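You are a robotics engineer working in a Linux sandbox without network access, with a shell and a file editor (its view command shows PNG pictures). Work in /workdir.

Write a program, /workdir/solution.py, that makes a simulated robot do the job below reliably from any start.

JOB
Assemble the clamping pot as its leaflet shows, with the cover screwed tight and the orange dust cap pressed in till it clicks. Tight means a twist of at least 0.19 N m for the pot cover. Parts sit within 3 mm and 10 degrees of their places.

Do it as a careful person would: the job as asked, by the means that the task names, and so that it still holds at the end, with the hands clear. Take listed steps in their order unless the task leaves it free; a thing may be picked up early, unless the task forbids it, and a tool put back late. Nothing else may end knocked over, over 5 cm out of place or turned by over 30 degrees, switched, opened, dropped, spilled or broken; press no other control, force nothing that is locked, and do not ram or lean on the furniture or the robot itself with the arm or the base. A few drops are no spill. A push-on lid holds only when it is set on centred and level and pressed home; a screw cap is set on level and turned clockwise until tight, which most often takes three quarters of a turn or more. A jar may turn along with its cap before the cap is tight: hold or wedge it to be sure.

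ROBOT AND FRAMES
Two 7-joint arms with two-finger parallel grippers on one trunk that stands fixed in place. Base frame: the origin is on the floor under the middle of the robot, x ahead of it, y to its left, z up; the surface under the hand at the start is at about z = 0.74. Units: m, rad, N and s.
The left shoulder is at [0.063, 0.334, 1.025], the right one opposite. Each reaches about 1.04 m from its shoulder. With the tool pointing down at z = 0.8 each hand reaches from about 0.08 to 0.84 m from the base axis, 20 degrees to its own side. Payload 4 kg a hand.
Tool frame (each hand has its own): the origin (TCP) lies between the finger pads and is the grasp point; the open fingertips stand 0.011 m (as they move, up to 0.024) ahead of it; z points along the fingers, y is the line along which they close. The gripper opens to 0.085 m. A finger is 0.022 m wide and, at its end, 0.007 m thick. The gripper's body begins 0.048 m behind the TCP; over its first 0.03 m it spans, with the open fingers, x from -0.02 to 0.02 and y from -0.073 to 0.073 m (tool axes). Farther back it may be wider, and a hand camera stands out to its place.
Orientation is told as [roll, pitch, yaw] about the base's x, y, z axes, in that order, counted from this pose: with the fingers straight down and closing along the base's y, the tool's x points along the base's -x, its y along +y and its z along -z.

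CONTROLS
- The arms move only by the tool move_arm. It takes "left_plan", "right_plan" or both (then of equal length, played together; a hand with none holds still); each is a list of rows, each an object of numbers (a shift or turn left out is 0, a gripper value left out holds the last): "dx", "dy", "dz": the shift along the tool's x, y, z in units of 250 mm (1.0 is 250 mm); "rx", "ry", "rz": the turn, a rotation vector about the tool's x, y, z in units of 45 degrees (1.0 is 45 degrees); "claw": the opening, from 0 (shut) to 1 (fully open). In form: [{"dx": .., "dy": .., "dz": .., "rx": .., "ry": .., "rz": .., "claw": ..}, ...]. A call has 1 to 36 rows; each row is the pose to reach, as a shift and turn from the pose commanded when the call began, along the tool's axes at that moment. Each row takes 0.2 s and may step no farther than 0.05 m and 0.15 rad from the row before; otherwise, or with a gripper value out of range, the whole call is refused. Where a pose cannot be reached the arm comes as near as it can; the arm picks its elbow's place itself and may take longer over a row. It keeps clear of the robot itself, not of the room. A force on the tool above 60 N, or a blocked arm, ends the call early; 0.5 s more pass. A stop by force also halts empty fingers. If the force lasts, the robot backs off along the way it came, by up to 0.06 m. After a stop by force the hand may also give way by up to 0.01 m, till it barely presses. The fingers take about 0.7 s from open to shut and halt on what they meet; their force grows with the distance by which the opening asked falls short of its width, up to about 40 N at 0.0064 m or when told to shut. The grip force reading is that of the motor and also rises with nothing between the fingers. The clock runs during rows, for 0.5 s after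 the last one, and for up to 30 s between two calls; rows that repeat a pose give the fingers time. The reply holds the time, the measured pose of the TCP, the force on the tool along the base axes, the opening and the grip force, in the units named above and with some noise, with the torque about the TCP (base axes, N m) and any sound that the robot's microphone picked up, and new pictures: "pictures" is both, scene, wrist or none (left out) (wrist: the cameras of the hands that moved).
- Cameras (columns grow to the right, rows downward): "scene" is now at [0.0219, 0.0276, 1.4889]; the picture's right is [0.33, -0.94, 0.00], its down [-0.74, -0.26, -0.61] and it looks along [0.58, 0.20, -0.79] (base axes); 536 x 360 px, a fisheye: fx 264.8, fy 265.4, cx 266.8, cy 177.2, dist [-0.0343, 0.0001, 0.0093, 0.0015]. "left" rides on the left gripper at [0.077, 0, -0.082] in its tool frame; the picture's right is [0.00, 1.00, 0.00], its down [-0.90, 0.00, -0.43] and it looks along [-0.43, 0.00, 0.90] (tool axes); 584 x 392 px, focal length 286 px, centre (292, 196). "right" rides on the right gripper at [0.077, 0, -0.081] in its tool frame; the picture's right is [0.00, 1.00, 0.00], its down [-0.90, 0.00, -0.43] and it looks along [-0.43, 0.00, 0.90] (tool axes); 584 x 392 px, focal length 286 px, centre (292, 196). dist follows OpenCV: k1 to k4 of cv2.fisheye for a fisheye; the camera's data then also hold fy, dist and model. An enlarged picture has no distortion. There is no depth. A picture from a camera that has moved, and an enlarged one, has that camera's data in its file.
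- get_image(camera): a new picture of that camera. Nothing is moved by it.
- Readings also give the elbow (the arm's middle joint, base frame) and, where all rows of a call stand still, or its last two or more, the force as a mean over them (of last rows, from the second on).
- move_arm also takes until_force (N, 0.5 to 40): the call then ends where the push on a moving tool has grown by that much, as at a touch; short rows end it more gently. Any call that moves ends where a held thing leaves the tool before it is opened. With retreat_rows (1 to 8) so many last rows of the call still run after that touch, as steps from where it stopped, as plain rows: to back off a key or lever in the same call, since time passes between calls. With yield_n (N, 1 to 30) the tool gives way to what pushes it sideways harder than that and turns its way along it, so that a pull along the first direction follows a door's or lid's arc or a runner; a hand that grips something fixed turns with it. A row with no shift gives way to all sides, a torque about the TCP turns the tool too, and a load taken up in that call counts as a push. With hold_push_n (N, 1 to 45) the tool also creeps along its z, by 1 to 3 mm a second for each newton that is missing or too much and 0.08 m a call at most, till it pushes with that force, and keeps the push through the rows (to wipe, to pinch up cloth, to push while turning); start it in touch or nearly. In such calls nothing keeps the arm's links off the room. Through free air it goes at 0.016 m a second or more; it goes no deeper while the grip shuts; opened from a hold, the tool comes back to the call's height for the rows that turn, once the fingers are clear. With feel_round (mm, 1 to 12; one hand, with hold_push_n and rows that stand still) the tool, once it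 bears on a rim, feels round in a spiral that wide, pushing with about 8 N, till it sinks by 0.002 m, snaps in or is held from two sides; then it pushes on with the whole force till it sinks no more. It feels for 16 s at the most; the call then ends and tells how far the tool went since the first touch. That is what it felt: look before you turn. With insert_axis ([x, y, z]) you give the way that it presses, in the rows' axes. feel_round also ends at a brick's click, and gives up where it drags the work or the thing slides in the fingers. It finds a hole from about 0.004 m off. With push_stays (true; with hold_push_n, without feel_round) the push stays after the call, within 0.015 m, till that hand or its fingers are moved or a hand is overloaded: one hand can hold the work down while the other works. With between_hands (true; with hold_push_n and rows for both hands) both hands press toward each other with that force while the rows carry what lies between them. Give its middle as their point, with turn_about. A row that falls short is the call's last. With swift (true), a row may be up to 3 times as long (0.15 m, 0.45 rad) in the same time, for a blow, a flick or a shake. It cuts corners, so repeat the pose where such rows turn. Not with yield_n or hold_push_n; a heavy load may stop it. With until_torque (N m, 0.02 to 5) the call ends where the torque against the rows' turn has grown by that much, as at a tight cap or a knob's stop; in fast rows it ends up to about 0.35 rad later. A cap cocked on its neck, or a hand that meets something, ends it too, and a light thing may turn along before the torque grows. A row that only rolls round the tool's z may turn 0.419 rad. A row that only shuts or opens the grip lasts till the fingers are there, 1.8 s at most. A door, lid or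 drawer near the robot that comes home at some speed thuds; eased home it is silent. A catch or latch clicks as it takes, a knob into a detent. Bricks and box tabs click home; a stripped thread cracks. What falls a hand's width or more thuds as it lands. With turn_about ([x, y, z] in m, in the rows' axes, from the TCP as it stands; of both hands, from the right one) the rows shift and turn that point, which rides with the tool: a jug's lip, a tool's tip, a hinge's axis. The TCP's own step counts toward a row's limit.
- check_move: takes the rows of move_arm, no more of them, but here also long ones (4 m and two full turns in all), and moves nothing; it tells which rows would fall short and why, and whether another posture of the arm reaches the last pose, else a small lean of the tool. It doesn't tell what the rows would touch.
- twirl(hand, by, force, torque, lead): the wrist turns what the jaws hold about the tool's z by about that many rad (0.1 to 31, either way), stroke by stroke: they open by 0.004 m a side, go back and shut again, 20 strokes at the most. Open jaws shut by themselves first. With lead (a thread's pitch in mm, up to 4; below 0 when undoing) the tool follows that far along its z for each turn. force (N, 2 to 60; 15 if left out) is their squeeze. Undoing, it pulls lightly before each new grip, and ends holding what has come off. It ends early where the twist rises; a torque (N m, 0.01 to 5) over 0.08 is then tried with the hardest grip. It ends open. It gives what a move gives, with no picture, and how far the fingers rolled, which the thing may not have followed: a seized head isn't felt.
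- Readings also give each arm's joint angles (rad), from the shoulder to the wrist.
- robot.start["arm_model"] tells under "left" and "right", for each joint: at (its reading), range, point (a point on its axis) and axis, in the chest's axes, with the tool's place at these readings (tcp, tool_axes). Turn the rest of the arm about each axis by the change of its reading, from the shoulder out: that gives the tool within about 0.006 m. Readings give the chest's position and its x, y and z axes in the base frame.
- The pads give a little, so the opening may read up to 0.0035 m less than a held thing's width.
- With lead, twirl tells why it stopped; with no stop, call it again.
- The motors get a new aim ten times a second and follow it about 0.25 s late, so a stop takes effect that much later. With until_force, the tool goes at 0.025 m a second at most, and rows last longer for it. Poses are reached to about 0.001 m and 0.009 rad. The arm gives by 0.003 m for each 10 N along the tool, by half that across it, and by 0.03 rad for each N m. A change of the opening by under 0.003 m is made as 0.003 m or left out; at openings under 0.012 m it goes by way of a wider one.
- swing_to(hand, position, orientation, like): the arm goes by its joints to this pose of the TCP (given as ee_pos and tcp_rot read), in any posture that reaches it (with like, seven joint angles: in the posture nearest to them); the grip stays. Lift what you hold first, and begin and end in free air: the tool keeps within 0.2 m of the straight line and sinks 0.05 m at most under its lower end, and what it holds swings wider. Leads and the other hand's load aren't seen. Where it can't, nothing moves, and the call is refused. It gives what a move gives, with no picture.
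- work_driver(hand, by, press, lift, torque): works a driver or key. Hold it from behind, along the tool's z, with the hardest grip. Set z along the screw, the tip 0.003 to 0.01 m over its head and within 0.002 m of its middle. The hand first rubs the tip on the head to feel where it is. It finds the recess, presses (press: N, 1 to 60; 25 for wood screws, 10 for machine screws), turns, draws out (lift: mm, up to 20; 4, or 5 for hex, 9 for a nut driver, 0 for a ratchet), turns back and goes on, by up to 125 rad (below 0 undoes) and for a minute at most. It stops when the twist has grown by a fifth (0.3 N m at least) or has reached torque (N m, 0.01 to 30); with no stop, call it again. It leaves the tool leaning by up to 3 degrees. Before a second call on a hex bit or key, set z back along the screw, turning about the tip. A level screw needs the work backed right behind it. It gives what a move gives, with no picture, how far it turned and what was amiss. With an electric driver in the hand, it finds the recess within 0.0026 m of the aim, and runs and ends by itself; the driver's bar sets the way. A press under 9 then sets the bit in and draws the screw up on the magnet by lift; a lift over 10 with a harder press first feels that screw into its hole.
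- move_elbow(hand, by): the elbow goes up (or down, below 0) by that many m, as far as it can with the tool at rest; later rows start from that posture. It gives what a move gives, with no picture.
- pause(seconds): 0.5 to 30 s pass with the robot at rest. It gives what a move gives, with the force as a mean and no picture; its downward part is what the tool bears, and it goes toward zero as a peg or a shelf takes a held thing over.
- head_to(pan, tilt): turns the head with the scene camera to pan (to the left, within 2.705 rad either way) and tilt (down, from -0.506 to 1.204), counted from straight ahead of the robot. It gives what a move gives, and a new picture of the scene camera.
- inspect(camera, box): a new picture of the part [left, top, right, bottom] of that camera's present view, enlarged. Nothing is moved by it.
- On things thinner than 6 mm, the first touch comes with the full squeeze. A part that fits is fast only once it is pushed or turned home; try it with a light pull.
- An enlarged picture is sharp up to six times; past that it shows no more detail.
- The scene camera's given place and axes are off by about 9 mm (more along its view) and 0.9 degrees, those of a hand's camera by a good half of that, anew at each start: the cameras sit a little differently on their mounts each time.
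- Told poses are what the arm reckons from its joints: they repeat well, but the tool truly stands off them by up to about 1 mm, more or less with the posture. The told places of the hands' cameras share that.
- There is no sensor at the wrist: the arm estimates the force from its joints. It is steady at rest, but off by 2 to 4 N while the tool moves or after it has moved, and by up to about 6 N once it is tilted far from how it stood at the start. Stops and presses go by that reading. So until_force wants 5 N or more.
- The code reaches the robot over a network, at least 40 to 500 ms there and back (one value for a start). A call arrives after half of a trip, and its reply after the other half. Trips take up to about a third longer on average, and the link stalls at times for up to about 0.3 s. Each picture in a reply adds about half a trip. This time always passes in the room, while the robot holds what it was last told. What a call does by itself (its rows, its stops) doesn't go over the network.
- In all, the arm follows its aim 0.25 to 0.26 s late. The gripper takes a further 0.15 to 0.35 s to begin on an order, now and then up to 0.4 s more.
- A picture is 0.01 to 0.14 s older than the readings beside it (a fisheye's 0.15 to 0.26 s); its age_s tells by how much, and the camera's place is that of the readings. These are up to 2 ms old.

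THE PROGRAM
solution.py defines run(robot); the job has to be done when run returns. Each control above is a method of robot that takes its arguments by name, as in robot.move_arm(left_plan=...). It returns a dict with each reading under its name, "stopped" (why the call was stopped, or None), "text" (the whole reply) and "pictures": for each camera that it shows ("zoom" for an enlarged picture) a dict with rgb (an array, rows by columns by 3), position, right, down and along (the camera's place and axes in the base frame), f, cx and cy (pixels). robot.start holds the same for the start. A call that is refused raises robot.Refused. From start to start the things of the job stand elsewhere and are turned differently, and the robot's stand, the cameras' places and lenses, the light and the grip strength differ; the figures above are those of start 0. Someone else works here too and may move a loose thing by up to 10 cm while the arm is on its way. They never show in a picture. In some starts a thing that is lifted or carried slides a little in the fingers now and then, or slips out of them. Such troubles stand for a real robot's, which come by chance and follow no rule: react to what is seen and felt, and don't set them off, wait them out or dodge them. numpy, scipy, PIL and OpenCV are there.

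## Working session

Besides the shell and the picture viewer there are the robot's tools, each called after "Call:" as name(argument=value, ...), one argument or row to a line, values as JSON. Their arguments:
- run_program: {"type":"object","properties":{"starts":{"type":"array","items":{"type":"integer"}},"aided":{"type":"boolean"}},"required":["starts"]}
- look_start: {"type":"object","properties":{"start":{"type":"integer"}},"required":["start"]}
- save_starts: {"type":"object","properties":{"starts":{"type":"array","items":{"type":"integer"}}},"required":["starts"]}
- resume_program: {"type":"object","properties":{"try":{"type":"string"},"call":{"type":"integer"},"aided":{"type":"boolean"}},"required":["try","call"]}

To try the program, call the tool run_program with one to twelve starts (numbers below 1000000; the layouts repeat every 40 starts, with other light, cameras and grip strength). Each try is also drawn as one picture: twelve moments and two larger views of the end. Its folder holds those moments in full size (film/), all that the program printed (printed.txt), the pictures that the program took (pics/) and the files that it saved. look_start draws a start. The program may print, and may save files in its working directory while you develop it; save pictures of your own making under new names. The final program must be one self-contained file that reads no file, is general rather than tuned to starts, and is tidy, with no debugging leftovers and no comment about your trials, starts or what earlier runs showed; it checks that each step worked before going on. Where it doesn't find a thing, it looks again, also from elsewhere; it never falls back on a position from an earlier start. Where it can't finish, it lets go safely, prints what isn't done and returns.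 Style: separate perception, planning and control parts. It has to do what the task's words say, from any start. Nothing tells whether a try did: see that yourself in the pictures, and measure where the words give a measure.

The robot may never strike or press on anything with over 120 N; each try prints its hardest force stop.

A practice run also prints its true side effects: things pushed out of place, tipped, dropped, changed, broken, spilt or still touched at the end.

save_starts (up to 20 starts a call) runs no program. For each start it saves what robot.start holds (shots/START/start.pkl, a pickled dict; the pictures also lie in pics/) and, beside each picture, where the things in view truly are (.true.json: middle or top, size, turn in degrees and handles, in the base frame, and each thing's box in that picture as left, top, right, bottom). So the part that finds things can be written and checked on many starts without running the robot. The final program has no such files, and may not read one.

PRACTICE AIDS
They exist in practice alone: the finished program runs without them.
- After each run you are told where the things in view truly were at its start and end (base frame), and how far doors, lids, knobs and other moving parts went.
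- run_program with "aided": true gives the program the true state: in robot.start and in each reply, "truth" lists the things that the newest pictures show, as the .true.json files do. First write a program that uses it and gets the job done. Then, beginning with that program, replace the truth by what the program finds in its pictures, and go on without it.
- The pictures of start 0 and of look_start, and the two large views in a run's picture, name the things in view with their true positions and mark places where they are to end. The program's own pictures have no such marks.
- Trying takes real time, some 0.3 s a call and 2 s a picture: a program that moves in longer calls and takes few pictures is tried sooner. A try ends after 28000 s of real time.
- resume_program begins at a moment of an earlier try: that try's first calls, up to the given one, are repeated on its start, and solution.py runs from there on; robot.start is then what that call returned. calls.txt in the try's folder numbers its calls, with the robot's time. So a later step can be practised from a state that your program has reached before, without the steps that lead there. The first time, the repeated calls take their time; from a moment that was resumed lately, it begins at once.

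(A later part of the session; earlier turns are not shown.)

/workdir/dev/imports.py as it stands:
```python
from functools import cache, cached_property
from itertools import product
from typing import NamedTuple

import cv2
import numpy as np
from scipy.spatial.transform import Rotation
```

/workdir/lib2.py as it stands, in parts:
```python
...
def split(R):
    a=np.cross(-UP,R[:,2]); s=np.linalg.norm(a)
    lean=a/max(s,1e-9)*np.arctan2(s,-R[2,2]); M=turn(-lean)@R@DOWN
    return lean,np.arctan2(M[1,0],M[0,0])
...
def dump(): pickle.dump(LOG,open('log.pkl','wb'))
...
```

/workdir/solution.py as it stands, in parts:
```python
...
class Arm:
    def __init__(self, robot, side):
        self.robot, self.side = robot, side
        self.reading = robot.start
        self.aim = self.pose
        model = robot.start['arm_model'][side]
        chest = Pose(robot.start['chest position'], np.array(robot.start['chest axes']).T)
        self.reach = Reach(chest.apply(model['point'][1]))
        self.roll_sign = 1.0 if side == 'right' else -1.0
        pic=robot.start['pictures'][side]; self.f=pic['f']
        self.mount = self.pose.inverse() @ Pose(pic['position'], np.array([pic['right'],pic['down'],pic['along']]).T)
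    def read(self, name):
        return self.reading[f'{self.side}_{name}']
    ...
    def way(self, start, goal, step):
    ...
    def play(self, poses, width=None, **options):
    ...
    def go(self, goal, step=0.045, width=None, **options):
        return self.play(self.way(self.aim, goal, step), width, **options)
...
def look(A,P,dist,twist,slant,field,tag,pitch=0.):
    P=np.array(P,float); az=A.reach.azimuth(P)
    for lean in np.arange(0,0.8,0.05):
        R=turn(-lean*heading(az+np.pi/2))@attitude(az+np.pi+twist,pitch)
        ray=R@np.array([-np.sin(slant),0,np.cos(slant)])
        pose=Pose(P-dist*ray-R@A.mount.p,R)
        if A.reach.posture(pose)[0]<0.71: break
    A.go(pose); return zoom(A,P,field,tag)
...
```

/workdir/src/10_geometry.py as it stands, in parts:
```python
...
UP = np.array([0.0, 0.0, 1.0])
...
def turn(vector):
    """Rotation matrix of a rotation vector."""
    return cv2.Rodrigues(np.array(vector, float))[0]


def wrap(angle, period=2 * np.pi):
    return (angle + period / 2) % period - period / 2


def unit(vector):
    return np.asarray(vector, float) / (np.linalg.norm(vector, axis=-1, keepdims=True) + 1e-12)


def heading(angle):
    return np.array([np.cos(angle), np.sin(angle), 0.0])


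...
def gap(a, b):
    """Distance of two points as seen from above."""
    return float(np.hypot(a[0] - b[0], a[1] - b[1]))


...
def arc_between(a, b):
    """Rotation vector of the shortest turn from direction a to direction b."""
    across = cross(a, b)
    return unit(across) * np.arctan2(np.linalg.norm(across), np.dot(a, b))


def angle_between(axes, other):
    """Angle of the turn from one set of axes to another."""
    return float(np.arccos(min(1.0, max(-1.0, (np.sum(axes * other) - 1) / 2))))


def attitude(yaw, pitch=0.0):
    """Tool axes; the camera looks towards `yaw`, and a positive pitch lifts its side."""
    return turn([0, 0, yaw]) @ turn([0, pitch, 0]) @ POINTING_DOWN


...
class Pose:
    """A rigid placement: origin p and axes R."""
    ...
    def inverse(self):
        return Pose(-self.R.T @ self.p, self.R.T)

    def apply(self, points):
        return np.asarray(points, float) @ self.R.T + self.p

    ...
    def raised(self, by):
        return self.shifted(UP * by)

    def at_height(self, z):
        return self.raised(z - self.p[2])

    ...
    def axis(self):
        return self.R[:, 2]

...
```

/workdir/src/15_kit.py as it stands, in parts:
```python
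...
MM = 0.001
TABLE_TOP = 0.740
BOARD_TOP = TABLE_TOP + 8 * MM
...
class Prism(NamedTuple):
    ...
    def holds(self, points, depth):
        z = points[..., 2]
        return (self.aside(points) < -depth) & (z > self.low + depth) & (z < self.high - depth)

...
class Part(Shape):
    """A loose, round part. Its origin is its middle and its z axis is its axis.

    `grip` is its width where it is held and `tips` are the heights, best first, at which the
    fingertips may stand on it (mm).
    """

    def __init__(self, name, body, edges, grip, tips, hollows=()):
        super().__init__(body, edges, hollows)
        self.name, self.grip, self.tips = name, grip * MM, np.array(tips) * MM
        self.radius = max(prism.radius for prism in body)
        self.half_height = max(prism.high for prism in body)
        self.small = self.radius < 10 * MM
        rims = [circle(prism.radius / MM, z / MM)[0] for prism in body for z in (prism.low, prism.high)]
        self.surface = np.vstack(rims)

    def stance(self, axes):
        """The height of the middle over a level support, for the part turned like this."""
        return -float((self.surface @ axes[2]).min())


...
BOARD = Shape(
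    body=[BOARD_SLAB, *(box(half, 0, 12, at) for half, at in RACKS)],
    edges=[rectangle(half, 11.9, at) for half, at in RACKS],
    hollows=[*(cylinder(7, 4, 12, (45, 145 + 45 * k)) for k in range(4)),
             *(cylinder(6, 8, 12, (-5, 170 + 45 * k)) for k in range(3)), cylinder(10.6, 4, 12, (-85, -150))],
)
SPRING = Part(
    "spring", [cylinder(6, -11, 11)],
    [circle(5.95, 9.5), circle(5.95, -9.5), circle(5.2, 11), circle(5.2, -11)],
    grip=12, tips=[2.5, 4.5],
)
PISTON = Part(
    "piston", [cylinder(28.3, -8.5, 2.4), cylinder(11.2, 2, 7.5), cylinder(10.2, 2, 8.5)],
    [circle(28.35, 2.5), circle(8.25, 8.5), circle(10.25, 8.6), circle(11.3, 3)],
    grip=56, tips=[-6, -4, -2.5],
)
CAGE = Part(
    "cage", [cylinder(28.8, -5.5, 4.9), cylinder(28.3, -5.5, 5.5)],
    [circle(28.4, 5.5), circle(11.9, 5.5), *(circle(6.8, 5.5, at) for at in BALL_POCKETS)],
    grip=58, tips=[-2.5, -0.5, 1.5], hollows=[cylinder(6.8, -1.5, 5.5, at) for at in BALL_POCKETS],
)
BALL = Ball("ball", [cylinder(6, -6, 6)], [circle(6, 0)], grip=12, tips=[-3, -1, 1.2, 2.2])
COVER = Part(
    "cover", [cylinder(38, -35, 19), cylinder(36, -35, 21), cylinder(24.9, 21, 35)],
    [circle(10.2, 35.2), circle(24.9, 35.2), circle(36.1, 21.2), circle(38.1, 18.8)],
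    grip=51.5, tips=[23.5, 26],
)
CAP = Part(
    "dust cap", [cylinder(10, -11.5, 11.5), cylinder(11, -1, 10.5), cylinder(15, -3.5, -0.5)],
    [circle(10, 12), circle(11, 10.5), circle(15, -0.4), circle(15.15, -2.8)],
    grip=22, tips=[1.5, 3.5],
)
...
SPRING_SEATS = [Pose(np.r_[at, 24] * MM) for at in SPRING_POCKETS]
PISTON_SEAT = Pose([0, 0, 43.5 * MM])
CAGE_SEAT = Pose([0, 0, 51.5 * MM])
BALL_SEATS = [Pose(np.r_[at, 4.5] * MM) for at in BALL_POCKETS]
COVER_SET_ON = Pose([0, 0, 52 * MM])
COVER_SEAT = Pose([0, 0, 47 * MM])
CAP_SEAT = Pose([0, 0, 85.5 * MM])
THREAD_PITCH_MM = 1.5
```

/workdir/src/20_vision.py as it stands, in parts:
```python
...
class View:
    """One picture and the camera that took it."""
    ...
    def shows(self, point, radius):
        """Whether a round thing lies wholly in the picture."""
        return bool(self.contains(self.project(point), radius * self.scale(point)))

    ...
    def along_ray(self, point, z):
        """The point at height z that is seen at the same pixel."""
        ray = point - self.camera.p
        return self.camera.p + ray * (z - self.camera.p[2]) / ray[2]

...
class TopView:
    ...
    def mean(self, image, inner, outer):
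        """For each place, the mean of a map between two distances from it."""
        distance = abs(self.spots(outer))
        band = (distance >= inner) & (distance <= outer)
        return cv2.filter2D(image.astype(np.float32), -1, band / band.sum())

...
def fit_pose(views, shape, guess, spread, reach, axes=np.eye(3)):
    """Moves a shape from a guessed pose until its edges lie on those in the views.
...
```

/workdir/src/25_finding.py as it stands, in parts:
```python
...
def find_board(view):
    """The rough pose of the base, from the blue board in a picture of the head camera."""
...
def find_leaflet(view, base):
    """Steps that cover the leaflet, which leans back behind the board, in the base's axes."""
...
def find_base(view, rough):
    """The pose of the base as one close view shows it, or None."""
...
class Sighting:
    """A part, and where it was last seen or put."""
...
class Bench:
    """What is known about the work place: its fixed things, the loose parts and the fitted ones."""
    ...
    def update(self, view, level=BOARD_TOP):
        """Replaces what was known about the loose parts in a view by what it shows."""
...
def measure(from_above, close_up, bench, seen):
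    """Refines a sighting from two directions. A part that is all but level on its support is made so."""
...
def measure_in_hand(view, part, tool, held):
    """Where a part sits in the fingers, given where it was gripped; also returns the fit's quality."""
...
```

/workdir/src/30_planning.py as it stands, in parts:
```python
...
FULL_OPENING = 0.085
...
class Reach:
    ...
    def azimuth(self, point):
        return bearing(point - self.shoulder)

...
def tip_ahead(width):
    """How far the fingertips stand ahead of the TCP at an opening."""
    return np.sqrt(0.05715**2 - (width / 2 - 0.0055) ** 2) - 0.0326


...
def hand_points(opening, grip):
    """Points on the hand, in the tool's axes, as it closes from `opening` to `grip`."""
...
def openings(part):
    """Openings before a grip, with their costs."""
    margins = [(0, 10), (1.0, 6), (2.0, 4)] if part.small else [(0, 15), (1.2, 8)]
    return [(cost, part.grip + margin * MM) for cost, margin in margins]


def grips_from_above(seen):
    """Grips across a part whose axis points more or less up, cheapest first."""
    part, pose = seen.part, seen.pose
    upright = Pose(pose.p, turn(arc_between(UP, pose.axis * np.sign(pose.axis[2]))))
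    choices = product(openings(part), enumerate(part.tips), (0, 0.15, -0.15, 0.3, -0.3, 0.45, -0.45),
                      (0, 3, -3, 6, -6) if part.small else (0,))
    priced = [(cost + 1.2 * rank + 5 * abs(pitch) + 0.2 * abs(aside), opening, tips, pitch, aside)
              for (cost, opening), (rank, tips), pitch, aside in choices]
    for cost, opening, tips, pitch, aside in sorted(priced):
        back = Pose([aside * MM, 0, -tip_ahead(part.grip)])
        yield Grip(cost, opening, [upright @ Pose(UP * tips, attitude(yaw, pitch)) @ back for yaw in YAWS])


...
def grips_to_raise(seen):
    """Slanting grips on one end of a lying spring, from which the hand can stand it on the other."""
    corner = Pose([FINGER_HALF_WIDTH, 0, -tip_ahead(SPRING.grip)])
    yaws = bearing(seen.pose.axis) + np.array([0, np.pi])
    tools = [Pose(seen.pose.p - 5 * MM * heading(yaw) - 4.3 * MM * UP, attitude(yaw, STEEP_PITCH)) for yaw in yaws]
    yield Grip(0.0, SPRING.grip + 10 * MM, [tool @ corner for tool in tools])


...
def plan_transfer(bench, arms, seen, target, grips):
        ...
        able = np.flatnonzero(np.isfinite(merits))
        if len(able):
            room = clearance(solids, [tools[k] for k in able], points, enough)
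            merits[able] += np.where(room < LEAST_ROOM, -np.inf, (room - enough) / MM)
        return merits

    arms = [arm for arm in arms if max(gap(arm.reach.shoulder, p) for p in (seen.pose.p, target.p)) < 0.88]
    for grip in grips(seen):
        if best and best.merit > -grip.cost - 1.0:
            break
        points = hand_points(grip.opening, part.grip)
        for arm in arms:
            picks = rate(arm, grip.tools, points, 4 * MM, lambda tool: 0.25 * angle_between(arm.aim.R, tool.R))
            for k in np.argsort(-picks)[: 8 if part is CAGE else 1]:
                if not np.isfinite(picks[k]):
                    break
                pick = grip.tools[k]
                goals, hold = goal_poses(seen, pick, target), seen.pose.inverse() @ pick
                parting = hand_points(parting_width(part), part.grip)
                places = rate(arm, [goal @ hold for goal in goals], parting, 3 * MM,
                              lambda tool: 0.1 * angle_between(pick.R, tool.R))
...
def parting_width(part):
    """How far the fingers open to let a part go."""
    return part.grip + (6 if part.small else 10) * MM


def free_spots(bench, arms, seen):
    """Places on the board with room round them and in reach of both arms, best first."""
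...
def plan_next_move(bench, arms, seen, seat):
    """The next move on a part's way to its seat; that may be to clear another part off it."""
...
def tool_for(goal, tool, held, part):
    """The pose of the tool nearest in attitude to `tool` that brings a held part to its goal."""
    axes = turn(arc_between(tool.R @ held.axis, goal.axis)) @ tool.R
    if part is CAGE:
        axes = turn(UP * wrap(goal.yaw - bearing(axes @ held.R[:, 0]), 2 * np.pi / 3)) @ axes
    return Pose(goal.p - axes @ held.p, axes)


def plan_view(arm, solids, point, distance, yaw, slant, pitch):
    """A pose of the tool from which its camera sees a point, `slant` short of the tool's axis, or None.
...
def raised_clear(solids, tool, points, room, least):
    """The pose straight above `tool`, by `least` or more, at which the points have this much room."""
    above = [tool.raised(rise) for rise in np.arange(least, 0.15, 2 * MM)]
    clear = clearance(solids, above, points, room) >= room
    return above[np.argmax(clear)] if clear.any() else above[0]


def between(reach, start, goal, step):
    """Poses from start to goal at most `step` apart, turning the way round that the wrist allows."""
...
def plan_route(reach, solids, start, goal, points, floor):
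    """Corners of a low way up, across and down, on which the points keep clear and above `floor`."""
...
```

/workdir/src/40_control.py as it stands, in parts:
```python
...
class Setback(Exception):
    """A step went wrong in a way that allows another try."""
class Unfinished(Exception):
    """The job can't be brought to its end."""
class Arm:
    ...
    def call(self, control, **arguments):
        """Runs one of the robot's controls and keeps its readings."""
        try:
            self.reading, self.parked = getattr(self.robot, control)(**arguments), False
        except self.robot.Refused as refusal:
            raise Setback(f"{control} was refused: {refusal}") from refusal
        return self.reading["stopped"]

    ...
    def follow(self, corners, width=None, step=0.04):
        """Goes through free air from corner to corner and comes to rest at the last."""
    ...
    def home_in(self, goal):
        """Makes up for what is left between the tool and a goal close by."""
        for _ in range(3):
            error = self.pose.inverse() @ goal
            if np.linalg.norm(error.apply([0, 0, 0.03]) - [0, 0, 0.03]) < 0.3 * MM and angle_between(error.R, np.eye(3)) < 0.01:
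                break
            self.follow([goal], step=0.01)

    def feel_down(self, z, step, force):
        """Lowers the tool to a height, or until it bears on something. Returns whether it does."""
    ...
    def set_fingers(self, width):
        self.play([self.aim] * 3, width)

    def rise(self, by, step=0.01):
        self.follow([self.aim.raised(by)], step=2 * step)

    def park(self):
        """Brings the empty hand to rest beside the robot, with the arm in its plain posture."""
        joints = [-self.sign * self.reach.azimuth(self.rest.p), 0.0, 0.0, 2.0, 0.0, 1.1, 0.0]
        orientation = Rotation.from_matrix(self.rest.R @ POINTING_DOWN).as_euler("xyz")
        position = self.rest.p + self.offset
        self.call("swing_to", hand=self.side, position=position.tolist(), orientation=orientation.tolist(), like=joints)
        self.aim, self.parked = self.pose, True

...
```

```bash
cd /workdir; python - <<'E'
s=open('/workdir/src/30_planning.py').read()
s=s.replace("seen.pose.p - 5 * MM * heading(yaw)","seen.pose.p + 5 * MM * heading(yaw)")
s=s.replace("product(openings(part), enumerate(part.tips),","product(openings(part), part.tips.items(),")
s=s.replace('''    priced = [(cost + 1.2 * rank + 5 * abs(pitch) + 0.2 * abs(aside), opening, tips, pitch, aside)
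              for (cost, opening), (rank, tips), pitch, aside in choices]''','''    priced = [(cost + shallow + 5 * abs(pitch) + 0.2 * abs(aside), opening, tips * MM, pitch, aside)
              for (cost, opening), (tips, shallow), pitch, aside in choices]''')
s=s.replace("lambda tool: 0.25 * angle_between(arm.aim.R, tool.R))","lambda tool: 0.25 * angle_between(arm.aim.R, tool.R) + 0.8 * arm.parked)")
s=s.replace("best.merit > -grip.cost - 1.0","best.merit > -grip.cost - 0.5")
open('/workdir/src/30_planning.py','w').write(s)
s=open('/workdir/src/15_kit.py').read()
s=s.replace('''    `grip` is its width where it is held and `tips` are the heights, best first, at which the
    fingertips may stand on it (mm).''','''    `grip` is its width where it is held (mm). `tips` gives the heights (mm) at which the
    fingertips may stand on it, each with a cost for how poorly they then hold.''')
s=s.replace("name, grip * MM, np.array(tips) * MM","name, grip * MM, tips")
for a,b in [("[2.5, 4.5]","{2.5: 0, 4.5: 1.5, 6.5: 4}"),("[-6, -4, -2.5]","{-6: 0, -4: 1.2, -2.5: 3}"),("[-2.5, -0.5, 1.5]","{-3: 0, -0.5: 1.2, 1.5: 3}"),("[-3, -1, 1.2, 2.2]","{-3: 0, -1.2: 1.5, 1.4: 6, 2.4: 8}"),("[23.5, 26]","{23.5: 0, 26: 1.5}"),("[1.5, 3.5]","{2: 0, 4: 1.5}")]:
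    assert "tips="+a in s; s=s.replace("tips="+a,"tips="+b)
open('/workdir/src/15_kit.py','w').write(s)
E
python dev/t_plan.py 1 7 13 15 17 18
cat > src/50_job.py <<'E'
# ======================================================================================
# The job
# ======================================================================================

# Where the hands' cameras look for parts, in the base's axes: first over the board, then round it.
NEAR_SPOTS = [(0.06, -0.2), (-0.11, -0.2), (-0.03, 0.0), (-0.11, 0.23), (0.07, 0.23)]
FAR_SPOTS = [(0.17, 0.2), (0.05, 0.4), (-0.12, 0.4), (-0.2, 0.2), (-0.2, -0.1), (-0.05, -0.36), (0.12, -0.05)]
SAFE_HEIGHT = TABLE_TOP + 0.09
TIGHT_TORQUE = 0.35


class Job:
    """Assembles the pot step by step, checking each step by touch and by eye."""

    def __init__(self, robot):
        self.robot = robot
        self.arms = [Arm(robot, "right"), Arm(robot, "left")]
        self.arm, self.bench = self.arms[0], None
        self.load = None

    # ---- Getting about

    def use(self, arm):
        """Makes an arm the working one; the other goes out of the way."""
        if arm is not self.arm:
            self.withdraw()
            self.arm = arm

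    def withdraw(self):
        if not self.arm.parked:
            if self.bench:
                self.travel(self.arm.rest, FULL_OPENING)
            self.arm.park()

    def outline(self, width):
        """Points on the working hand and on what it holds."""
        points = hand_points(round(width, 3), round(width, 3))
        return points if self.load is None else np.vstack([points, self.load.pose.apply(self.load.part.surface)])

    def travel(self, goal, width=None):
        """Takes the working hand to a pose over the top of everything known."""
        arm, solids = self.arm, self.bench.solids()
        points = np.vstack([self.outline(arm.width), self.outline(width or arm.width)])
        floor = SAFE_HEIGHT if self.load is None and gap(arm.aim.p, goal.p) > 0.1 else BOARD_TOP + 0.025
        corners = plan_route(arm.reach, solids, arm.aim, goal, points, floor)
        arm.follow(corners, width, step=0.04 if self.load is None else 0.025)

    # ---- Looking

    def view(self, point, field, distance, yaw=None, slant=0.25, pitch=0.25):
        """Takes the working hand's camera over a point and returns its picture."""
        yaw = self.arm.reach.azimuth(point) + np.pi if yaw is None else yaw
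        tool = plan_view(self.arm, self.bench.solids(), point, distance, yaw, slant, pitch)
        if tool is None:
            raise Setback(f"the {self.arm.side} camera can't be brought over {np.round(point, 2)}")
        self.travel(tool, FULL_OPENING)
        return self.arm.look(point, field)

    def nearest_arm(self, point):
        return min(self.arms, key=lambda arm: gap(arm.reach.shoulder, point) + 0.04 * arm.parked)

    def survey(self, point):
        """Takes a wide look at the loose parts round a point."""
        self.use(self.nearest_arm(point))
        view = self.view(np.r_[point[:2], BOARD_TOP], 0.40, 0.35, yaw=np.pi)
        self.bench.update(view)
        return view

    def look_down(self, point, part):
        """Takes a close look from straight above; returns it with the parts of a kind that it shows."""
        view = self.view(point, 0.18, 0.2 + part.half_height)
        fresh = self.bench.update(view, point[2] - part.half_height)
        return view, sorted((seen for seen in fresh if seen.part is part), key=lambda seen: gap(seen.pose.p, point))

    def search(self, part):
        """The loose parts of a kind, looked for all over the bench if none is known."""
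        spots = [self.bench.base.apply([*spot, 0]) for spot in NEAR_SPOTS + FAR_SPOTS]
        while not any(seen.part is part for seen in self.bench.loose):
            if not spots:
                raise Unfinished(f"no loose {part.name} is to be found")
            with suppress(Setback):
                self.survey(spots.pop(0))
        return [seen for seen in self.bench.loose if seen.part is part]

    # ---- Getting ready

    def prepare(self):
        """Finds the board, sets both hands' cameras right on the base and looks over the parts."""
        for arm in self.arms:
            arm.park()
        for pan, tilt in [(-0.1, 0.85), (0.3, 0.85), (-0.5, 0.85), (0.0, 0.6), (0.0, 1.1), (0.8, 0.8), (-0.9, 0.8)]:
            scene = View(self.robot.head_to(pan=pan, tilt=tilt)["pictures"]["scene"])
            rough = find_board(scene)
            if rough:
                break
        else:
            raise Unfinished("the board is not to be found")
        self.bench = Bench(rough, find_leaflet(scene, rough))
        bases, views = [], []
        for arm in self.arms:
            bases.append(self.attempt(lambda: self.calibrate(arm)))
            self.bench.base = Pose(bases[0].p, self.bench.base.R)
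            arm.offset = bases[-1].p - bases[0].p
            arm.aim = arm.pose
            for spot in NEAR_SPOTS:
                if (spot[1] > 0) == (arm.side == "left"):
                    views.append(self.attempt(lambda: self.survey(self.bench.base.apply([*spot, 0]))))
        self.bench.base, _ = fit_pose(views, BOARD, self.bench.base, [0, 0, 0, 0, 0, 0.03], 6 * MM)

    def calibrate(self, arm):
        """Corrects an arm's camera and returns where that arm finds the base."""
        self.use(arm)
        arm.skew, views, poses = Pose(), [], []
        boss = self.bench.base.p + UP * 22 * MM
        for field, distance, twist, slant, pitch in [(0.3, 0.28, 0, 0.25, 0.25), (0.2, 0.2, 0, 0.25, 0.25),
                                                     (0.18, 0.19, -1.9, 0.45, 0), (0.18, 0.18, 0, 0.45, 0),
                                                     (0.18, 0.19, 1.9, 0.45, 0)]:
            view = self.view(boss, field, distance, arm.reach.azimuth(boss) + np.pi + twist, slant, pitch)
            pose = find_base(view, self.bench.base)
            if pose:
                boss = boss if views else view.along_ray(pose.p + UP * 22 * MM, boss[2])
                views.append(view)
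                poses.append(pose)
        if len(views) < 4:
            raise Setback("the base is not seen clearly")
        arm.skew, base, quality = calibrate(views, poses)
        if quality < 0.6:
            raise Setback("the views of the base disagree")
        return base

    # ---- Moving one part

    def bring(self, part, seat):
        """Makes one move towards a loose part's being in a seat. Returns whether it was put there."""
        known = sorted(self.search(part), key=lambda seen: (seen.lies, gap(seen.pose.p, seat.p)))
        moves = (plan_next_move(self.bench, self.arms, seen, seat) for seen in known)
        move = next(filter(None, moves), None)
        seen = move.seen if move and move.seen.part is part else known[0]
        self.use(move.arm if move else self.nearest_arm(seen.pose.p))
        from_above, found = self.look_down(seen.pose.p, part)
        if not found:
            self.bench.loose = [other for other in self.bench.loose if other is not seen]
            self.survey(seen.pose.p)
            raise Setback(f"the {part.name} is no longer where it was")
        if gap(found[0].pose.p, seen.pose.p) > 0.03:
            from_above, found = self.look_down(found[0].pose.p, part)
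        move = self.close_in(found[0] if found else seen, seat, from_above)
        self.take(move)
        self.put(move)
        return move.final

    def close_in(self, seen, seat, from_above):
        """Hovers over the part to be moved next until a look from there confirms the plan."""
        earlier = None
        for _ in range(4):
            move = plan_next_move(self.bench, [self.arm] if earlier and earlier.final else self.arms, seen, seat)
            if move is None:
                raise Setback(f"there is no way to take the {seen.part.name}")
            if earlier and move.arm is self.arm and move.seen is earlier.seen:
                if angle_between(move.pick.R, earlier.pick.R) < 0.4 and gap(move.pick.p, earlier.pick.p) < 0.012:
                    return move
            if move.arm is not self.arm:
                self.use(move.arm)
                from_above = self.view(move.seen.pose.p, 0.18, 0.2 + move.seen.part.half_height)
            part, points = move.seen.part, hand_points(move.opening, move.opening)
            self.travel(raised_clear(self.bench.solids(), move.pick, points, 0.02, 0.04), move.opening)
            close_up = self.arm.look(move.seen.pose.p + UP * 0.6 * part.half_height, 0.045 + 3 * part.radius)
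            measured = measure(from_above, close_up, self.bench, move.seen)
            if measured.quality < 0.35:
                raise Setback(f"the {part.name} doesn't look as it did from above")
            move.seen.pose, earlier = measured.pose, move
        raise Setback(f"no steady plan to take the {seen.part.name}")

    def take(self, move):
        """Grips the part of a move and lifts it clear."""
        arm, part = self.arm, move.seen.part
        above = raised_clear(self.bench.solids(), move.pick, hand_points(move.opening, part.grip), 8 * MM, 0.008)
        arm.follow([above.at_height(arm.aim.p[2]), above], move.opening, step=0.02)
        arm.home_in(above)
        arm.feel_down(move.pick.p[2], 2 * MM, 7)
        if arm.pose.p[2] > move.pick.p[2] + 2 * MM:
            raise Setback(f"the fingers met something over the {part.name}")
        arm.set_fingers(0.0)
        if abs(arm.width - part.grip) > 3 * MM:
            arm.set_fingers(move.opening)
            raise Setback(f"the fingers closed to {arm.width / MM:.0f} mm on the {part.name}")
        self.bench.loose.remove(move.seen)
        self.load = Sighting(part, between_pads(arm.pose.inverse() @ move.seen.pose))
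        arm.rise(0.02, step=0.005)

    def put(self, move):
        """Carries the held part to the goal of a move and lets it go there."""
        arm, part = self.arm, self.load.part
        for attempt in range(3):
            place = self.hover_over(move.goal, move.place)
            if self.lower_to(place, feel_round=move.final and attempt > 0):
                break
            arm.follow([arm.aim.at_height(place.p[2] + 0.02)], step=0.01)
        else:
            raise Setback(f"the {part.name} doesn't go into its place")
        if move.final and part is CAP:
            self.press_in(place)
        self.let_go()

    def hover_over(self, goal, place):
        """Holds the load just over its goal, as it now sits in the fingers; returns where the tool must go."""
        arm, part, solids = self.arm, self.load.part, self.bench.solids()
        place = tool_for(goal, place, self.load.pose, part)
        self.travel(raised_clear(solids, place, self.outline(part.grip), 0.014, 0.008))
        for _ in range(3):
            if arm.width < part.grip - 4 * MM:
                raise Setback(f"the {part.name} slipped out of the fingers")
            view = arm.look((arm.pose @ self.load.pose).p + UP * 0.5 * part.half_height, 0.035 + 3 * part.radius)
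            held, quality = measure_in_hand(view, part, arm.pose, self.load.pose)
            slid = np.linalg.norm(held.p - self.load.pose.p) + 0.02 * angle_between(held.R, self.load.pose.R)
            if quality > 0.35:
                self.load.pose = held
            place = tool_for(goal, place, self.load.pose, part)
            above = raised_clear(solids, place, self.outline(part.grip), 0.008, 0.005)
            if slid < 1.5 * MM or quality <= 0.35:
                break
            self.travel(above.raised(0.003))
        arm.home_in(above)
        return place

    def lower_to(self, place, feel_round):
        """Lowers the load until it rests. Returns whether it got as deep as it should."""
        arm, part, z = self.arm, self.load.part, place.p[2]
        if arm.aim.p[2] > z + 0.024 and arm.feel_down(z + 0.012, 3 * MM, 7):
            return False
        beyond = 0.0 if part is BALL else 3 * MM
        arm.feel_down(z - beyond, 1.2 * MM, 6)
        if arm.pose.p[2] > z + 2.5 * MM and feel_round:
            arm.play([arm.aim] * 2, hold_push_n=8, feel_round=4)
            arm.aim = arm.pose
            arm.feel_down(z - beyond, 1.2 * MM, 6)
        return arm.pose.p[2] < z + 2.5 * MM

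    def let_go(self):
        """Opens the fingers a little and draws them off the part."""
        arm, part = self.arm, self.load.part
        self.bench.loose.append(Sighting(part, arm.pose @ self.load.pose))
        self.load = None
        arm.set_fingers(parting_width(part))
        arm.rise(0.03, step=0.006)

    def recover(self):
        """After a setback: puts down what is still held, or looks where it fell, and frees the hand."""
        arm = self.arm
        if self.load and arm.width > self.load.part.grip - 4 * MM:
            held = Sighting(self.load.part, arm.pose @ self.load.pose)
            goal = Pose(free_spots(self.bench, [arm], held)[0] + UP * held.part.half_height, held.pose.R)
            goal = goal if held.lies else Pose(goal.p, turn(arc_between(held.pose.axis * np.sign(held.pose.axis[2]), UP)) @ goal.R)
            self.lower_to(self.hover_over(goal.at_height(BOARD_TOP + held.part.stance(goal.R)), arm.aim), False)
            self.let_go()
        elif self.load:
            self.load = None
            arm.rise(0.03)
            self.survey(arm.pose.p)
        elif not arm.parked and arm.aim.p[2] < SAFE_HEIGHT + 0.03:
            arm.rise(0.04)

    def attempt(self, step, tries=4):
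        """Runs a step, and runs it again after a setback."""
        for _ in range(tries):
            try:
                return step()
            except Setback as setback:
                reason = str(setback)
                print(f"Setback: {reason}")
                with suppress(Setback):
                    self.recover()
        raise Unfinished(reason)

    # ---- The steps of the leaflet

    def empty_seats(self, part, seats):
        """Looks into the pot and returns the seats in which no such part sits as it should."""
        self.bench.fitted = [seen for seen in self.bench.fitted if seen.part is not part]
        _, found = self.look_down(np.mean([seat.p for seat in seats], axis=0), part)
        empty = []
        for seat in seats:
            sitting = [seen for seen in found if sits_in(seen, seat)]
            if sitting:
                self.bench.loose.remove(sitting[0])
                self.bench.fitted.append(Sighting(part, Pose(sitting[0].pose.p, seat.R if part is not CAGE else turn(UP * sitting[0].pose.yaw)).at_height(seat.p[2])))
            else:
                empty.append(seat)
        return empty

    def fit(self, part, seats, drop=0.0):
        """Fills seats with parts of one kind, each let go from `drop` above its seat."""
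        empty = seats
        for _ in range(5 * len(seats) + 4):
            if self.attempt(lambda: self.bring(part, empty[0].raised(drop)), tries=6):
                empty = self.attempt(lambda: self.empty_seats(part, seats))
            if not empty:
                return
        raise Unfinished(f"the {part.name} doesn't stay in its place")

    def fit_springs(self):
        self.fit(SPRING, [self.bench.base @ seat for seat in SPRING_SEATS])

    def fit_piston(self):
        self.fit(PISTON, [self.bench.base @ PISTON_SEAT])

    def fit_cage(self):
        self.fit(CAGE, [self.bench.base @ CAGE_SEAT])

    def fit_balls(self):
        cage = next(seen.pose for seen in self.bench.fitted if seen.part is CAGE)
        self.fit(BALL, [cage @ seat for seat in BALL_SEATS], drop=5 * MM)

    def screw_on_cover(self):
        self.fit(COVER, [self.bench.base @ COVER_SET_ON])
        self.attempt(self.tighten)

    def tighten(self):
        """Turns the cover, which is set on, until it is tight."""
        cover = next(seen for seen in self.bench.fitted if seen.part is COVER)
        self.use(self.nearest_arm(cover.pose.p))
        arm, seat, opening = self.arm, self.bench.base @ COVER_SEAT, COVER.grip + 0.014
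        tips = Pose(np.r_[seat.p[:2], cover.pose.p[2] + 24 * MM], attitude(arm.reach.azimuth(seat.p) + np.pi))
        grip = tips.raised(tip_ahead(COVER.grip))
        self.travel(grip.raised(0.025), opening)
        arm.home_in(grip.raised(0.016))
        arm.feel_down(grip.p[2], 2 * MM, 7)
        for _ in range(4):
            stopped = arm.call("twirl", hand=arm.side, by=12.0, force=30, torque=TIGHT_TORQUE, lead=THREAD_PITCH_MM)
            arm.aim = arm.pose
            if stopped:
                break
        arm.set_fingers(opening)
        arm.rise(0.03)
        cover.pose = seat

    def press_in(self, place):
        """Presses the held dust cap down until it clicks."""
        arm = self.arm
        arm.play(between(arm.reach, arm.aim, arm.aim.raised(-0.012), 0.5 * MM), until_force=25)

    def press_in_cap(self):
        self.fit(CAP, [self.bench.base @ CAP_SEAT], drop=1.5 * MM)

    def finish(self):
        """Leaves nothing in the hands, and the hands clear of the work."""
        with suppress(Setback):
            self.recover()
        with suppress(Setback):
            self.withdraw()


def run(robot):
    job = Job(robot)
    steps = [
        ("find the base on its board", job.prepare),
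        ("put the four springs into the base", job.fit_springs),
        ("put the piston on the post", job.fit_piston),
        ("put the cage on the piston", job.fit_cage),
        ("put the three balls into the cage", job.fit_balls),
        ("screw the cover tight", job.screw_on_cover),
        ("press the dust cap in", job.press_in_cap),
    ]
    try:
        while steps:
            steps[0][1]()
            print(f"Done: {steps.pop(0)[0]}.")
    except (Unfinished, Setback) as reason:
        print(f"Not done: {'; '.join(name for name, _ in steps)} ({reason}).")
    job.finish()
E
cat >> src/25_finding.py <<'E'


def between_pads(held):
    """A pose in the tool's axes as the closing pads leave it: centred and square between them."""
    square = turn(arc_between(held.axis, unit(held.axis * [1, 0, 1])))
    return Pose(held.p * [1, 0, 1], square @ held.R)


def sits_in(seen, seat):
    """Whether a part seen from above is in a seat."""
    askew = abs(wrap(seen.pose.yaw - seat.yaw, 2 * np.pi / 3)) if seen.part is CAGE else 0.0
    return gap(seen.pose.p, seat.p) < 2.6 * MM and seen.pose.tilt < 0.12 and askew < 0.14
E
sed -i '1i from contextlib import suppress' dev/imports.py
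cat > src/00_header.py <<'E'
"""Assembles the clamping pot: four springs, piston, cage, three balls, cover and dust cap.

The head camera finds the kit's board. Each hand's camera is then calibrated on the pot's
base, finds the parts, measures each one just before it is gripped and again in the fingers,
and checks it once it is in place. Grips and ways are planned against a model of the bench.
"""

E
cat > dev/wrap.py <<'E'


# ---- development logging
import builtins as _b, pickle as _pk, traceback as _tb, time as _time
_LOG=open('log.txt','w'); _VIEWS=[]; _STATE={'job':None,'n':0,'set':[]}
def _say(*a):
    j=_STATE['job']; t=max(x.reading['clock'] for x in j.arms) if j else 0
    _b.print('%6.1f #%d'%(t,_STATE['n']),*a,file=_LOG,flush=True)
def print(*a):
    _say('>>',*a)
    if not str(a[0]).startswith('Done'): _STATE['set'].append(str(a[0])[:110])
def _r(x,n=1): return np.round(np.array(x,float)*1000,n).tolist()
def _ps(p,rel=True):
    b=_STATE['job'].bench.base.p if rel else 0
    return '%s t%.0f y%.0f'%(_r(p.p-b),np.degrees(p.tilt),np.degrees(p.yaw))
def _hook(owner,name,after):
    f=getattr(owner,name) if owner else globals()[name]
    def g(*a,**k):
        r=f(*a,**k)
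        try: after(r,*a,**k)
        except Exception: _say('LOGFAIL',_tb.format_exc())
        return r
    setattr(owner,name,g) if owner else globals().__setitem__(name,g)
class _Robot:
    def __init__(s,r): s.r=r; s.start=r.start; s.Refused=r.Refused
    def __getattr__(s,n):
        def g(**k):
            _STATE['n']+=1; o=getattr(s.r,n)(**k)
            if n=='inspect': _STATE['truth']=o.get('truth')
            h=[l for l in o['text'].split('\n') if l.startswith('heard') or (n in('twirl',) or 'feel_round' in k) and not l.startswith(('left_','right_','chest','head','clock'))]
            if h or (o.get('stopped') and 'force on the tool changed' not in o['stopped']): _say('   ',n,o.get('stopped'),h)
            return o
        return g
def _look(v,arm,point,field):
    _VIEWS.append(dict(n=_STATE['n'],jpg=cv2.imencode('.png',v.rgb.clip(0,255).astype(np.uint8))[1],cam=(v.camera.p,v.camera.R),focal=v.focal,middle=v.middle,side=arm.side,tool=(arm.pose.p,arm.pose.R),width=arm.width,truth=_STATE.get('truth'),items=[])); v.rec=_VIEWS[-1]
_NAMES={SPRING:'die spring',PISTON:'pot piston',CAGE:'ball cage',BALL:'steel ball',COVER:'pot cover',CAP:'dust cap'}
def _true(v,part,pose):
    T=v.rec['truth'] or []; c=[t for t in T if t['name']==_NAMES[part]]
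    if not c or 'B' not in _STATE: return ''
    off=np.r_[(_STATE['B']-_STATE['job'].bench.base.p)[:2],0]; t=min(c,key=lambda t:np.linalg.norm(t['centre']-pose.p))
    return 'ERR%s tilt%s'%(_r(pose.p+off-t['centre']),t['tilt'])
def _item(v,part,pose): v.rec['items'].append((part.name,pose.p,pose.R))
_hook(Arm,'look',_look)
def _upd(r,bench,v,level=0):
    for s in r: _item(v,s.part,s.pose)
    _say('  see',' '.join('%s%s%s q%.1f'%(s.part.name[:3],_r(s.pose.p-bench.base.p,0 if len(r)>5 else 1),'t%.0f'%np.degrees(s.pose.tilt) if s.pose.tilt>.05 else '',s.quality) for s in r).replace('.0,',',').replace('.0]',']').replace(', ',','))
_hook(Bench,'update',_upd)
_hook(None,'calibrate',lambda r,V,P:_say('cal',len(V),_r(r[0].p),_r(Rotation.from_matrix(r[0].R).as_rotvec()),_ps(r[1],0),'yaw %.4f q%.2f'%(r[1].yaw,r[2])))
def _meas(r,a,b,bench,seen): _item(b,r.part,r.pose); _say('  measure',r.part.name,_ps(r.pose),'d',_r(r.pose.p-seen.pose.p),'q%.2f'%r.quality,_true(b,r.part,r.pose))
_hook(None,'measure',_meas)
def _hand(r,v,part,tool,held): _item(v,part,tool@r[0]); _say('  inhand d',_r(r[0].p-held.p),'rot %.1f'%np.degrees(angle_between(r[0].R,held.R)),'q%.2f'%r[1],_true(v,part,tool@r[0]))
_hook(None,'measure_in_hand',_hand)
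_hook(Job,'close_in',lambda m,*a:_say('MOVE',m.seen.part.name,m.arm.side,'final' if m.final else 'aside','merit %.1f open %.0f'%(m.merit,m.opening*1000),'pick',_ps(m.pick),'place',_ps(m.place)))
_hook(Arm,'feel_down',lambda r,arm,z,step,force:_say('  feel',r,'dz %.1f'%((arm.pose.p[2]-z)*1000),'dxy',_r((arm.pose.p-arm.aim.p)[:2]),'F',np.round(arm.read('ft_force')).tolist()))
_hook(Arm,'home_in',lambda r,arm,g:np.linalg.norm(arm.pose.p-g.p)>.0004 and _say('  home',_r(arm.pose.p-g.p),'%.3f'%angle_between(arm.pose.R,g.R)))
_hook(Arm,'set_fingers',lambda r,arm,w:_say('  fingers %.1f -> %.1f'%(w*1000,arm.width*1000)))
_hook(Arm,'park',lambda r,arm:_say('park',arm.side,np.round(arm.read('joint angles'),2).tolist()))
_hook(Job,'empty_seats',lambda r,*a:_say('  empty',len(r)))
_hook(Job,'prepare',lambda r,j:_say('board yaw %.4f'%j.bench.base.yaw,'offset',_r(j.arms[1].offset)))
_init=Job.__init__
def _ini(s,r): _init(s,r); _STATE['job']=s
Job.__init__=_ini
_Set=Setback.__init__
def _seti(s,*a):
    _Set(s,*a); j=_STATE['job']; _say('   !',a[0],'q',np.round(j.arm.read('joint angles'),2).tolist(),'at',_r(j.arm.pose.p,0))
Setback.__init__=_seti
_run=run
def run(robot):
    for t in robot.start.get('truth',[]):
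        if t['name']=='clamping pot base': _STATE['B']=np.array(t['centre'])
    try: _run(_Robot(robot))
    except Exception: _say(_tb.format_exc()); _STATE['set'].append('CRASH '+_tb.format_exc()[-300:])
    _pk.dump(_VIEWS,open('views.pkl','wb')); _say('end cpu %.0f'%_time.process_time())
    _b.print('; '.join(_STATE['set'])[-500:] or 'clean')
E
cat > build.sh <<'E'
#!/bin/bash
cd /workdir
{ cat src/00_header.py dev/imports.py; for f in src/[1-9]*.py; do [ $f = src/10_geometry.py ] && printf '\n' || printf '\n\n'; cat $f; done; [ "$1" = final ] || cat dev/wrap.py; } > solution.py
python -c "import ast;ast.parse(open('/workdir/solution.py').read())" && wc -l solution.py
E
chmod +x build.sh; ./build.sh; python -m pyflakes solution.py 2>&1 | head
```

```text
1 [ 0.65 -0.18] spr:r-4.1/0.4,0.5 spr:l-2.2/0.3,0.3 spr:r-3.3/0.3,0.3 spr:r-2.7/0.3,0.3 pis:r-4.8/0.3,0.3 cag:r-0.3/0.0,0.0 bal:r-2.3/0.0,0.0 bal:r-1.0/0.0,0.0 bal:r-2.4/0.2,0.2 cov:r-0.1/0.0,0.0 dus:r-1.6/0.2,0.0 3s
7 [ 0.7  -0.18] spr:r-4.9/0.4,0.5 spr:l-3.4/0.3,0.3 spr:r-1.4/0.1,0.2 spr:r-0.5/0.0,0.0 pis:r-0.3/0.0,0.0 bal~:r-9.0/0.0,0.0 cag:r-0.1/0.0,0.0 bal:r-2.1/0.0,0.0 bal:l-13.3/0.5,0.5[3s] bal:r-1.1/0.0,0.0 cov:r-1.3/0.2,0.2 dus:r-1.8/0.0,0.0 7s
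13 [ 0.6  -0.03] spr:l-0.3/0.0,0.0 spr:l-0.8/0.0,0.0 spr:l-0.4/0.0,0.0 spr~:l-2.7/0.2,0.2 spr~:r-2.0/1.0,0.5 spr:l-0.3/0.0,0.0 pis:l-0.2/0.1,0.0 cag:l-0.1/0.0,0.0 bal:l-1.3/0.0,0.0 bal:l-1.0/0.0,0.0 bal:l-1.0/0.0,0.0 cov:r-0.1/0.0,0.0 dus:r-1.5/0.0,0.0 0s
15 [ 0.55 -0.03] spr:l-0.3/0.0,0.0 spr~:l-1.0/0.0,0.0 spr~:r-2.2/1.0,0.5 spr:l-0.0/0.0,0.0 spr:r-0.4/0.0,0.0 spr:l-0.1/0.0,0.0 pis:l-0.1/0.0,0.0 cag:l-0.1/0.0,0.0 bal:r-1.1/0.0,0.0 bal:l-1.1/0.0,0.0 bal:l-1.1/0.0,0.0 cov:r-0.0/0.0,0.0 dus:r-1.5/0.0,0.0 0s
17 [ 0.55 -0.03] spr~:l-0.8/0.0,0.0 spr~:r-2.0/1.0,0.5 spr:r-0.2/0.0,0.0 spr:l-1.9/0.1,0.0 spr:r-0.0/0.0,0.0 spr:l-0.1/0.0,0.0 pis:r-0.0/0.0,0.0 cag:r-0.1/0.0,0.0 bal:l-1.6/0.0,0.0 bal:l-1.1/0.0,0.0 bal:l-1.1/0.0,0.0 cov:l-0.0/0.0,0.0 dus:r-1.5/0.0,0.0 0s
18 [ 0.55 -0.03] spr:l-0.3/0.0,0.0 spr~:l-0.2/0.0,0.0 spr~:r-2.4/1.0,0.5 spr:l-0.1/0.0,0.0 spr:l-1.2/0.2,0.1 spr:l-0.4/0.0,0.0 pis:l-0.1/0.0,0.0 cag:l-0.1/0.0,0.0 bal:l-1.0/0.0,0.0 bal:l-1.8/0.0,0.0 bal:l-1.5/0.0,0.0 cov:r-0.3/0.0,0.0 dus:l-1.5/0.0,0.0 0s
1751 solution.py
python3.13: No module named pyflakes
```

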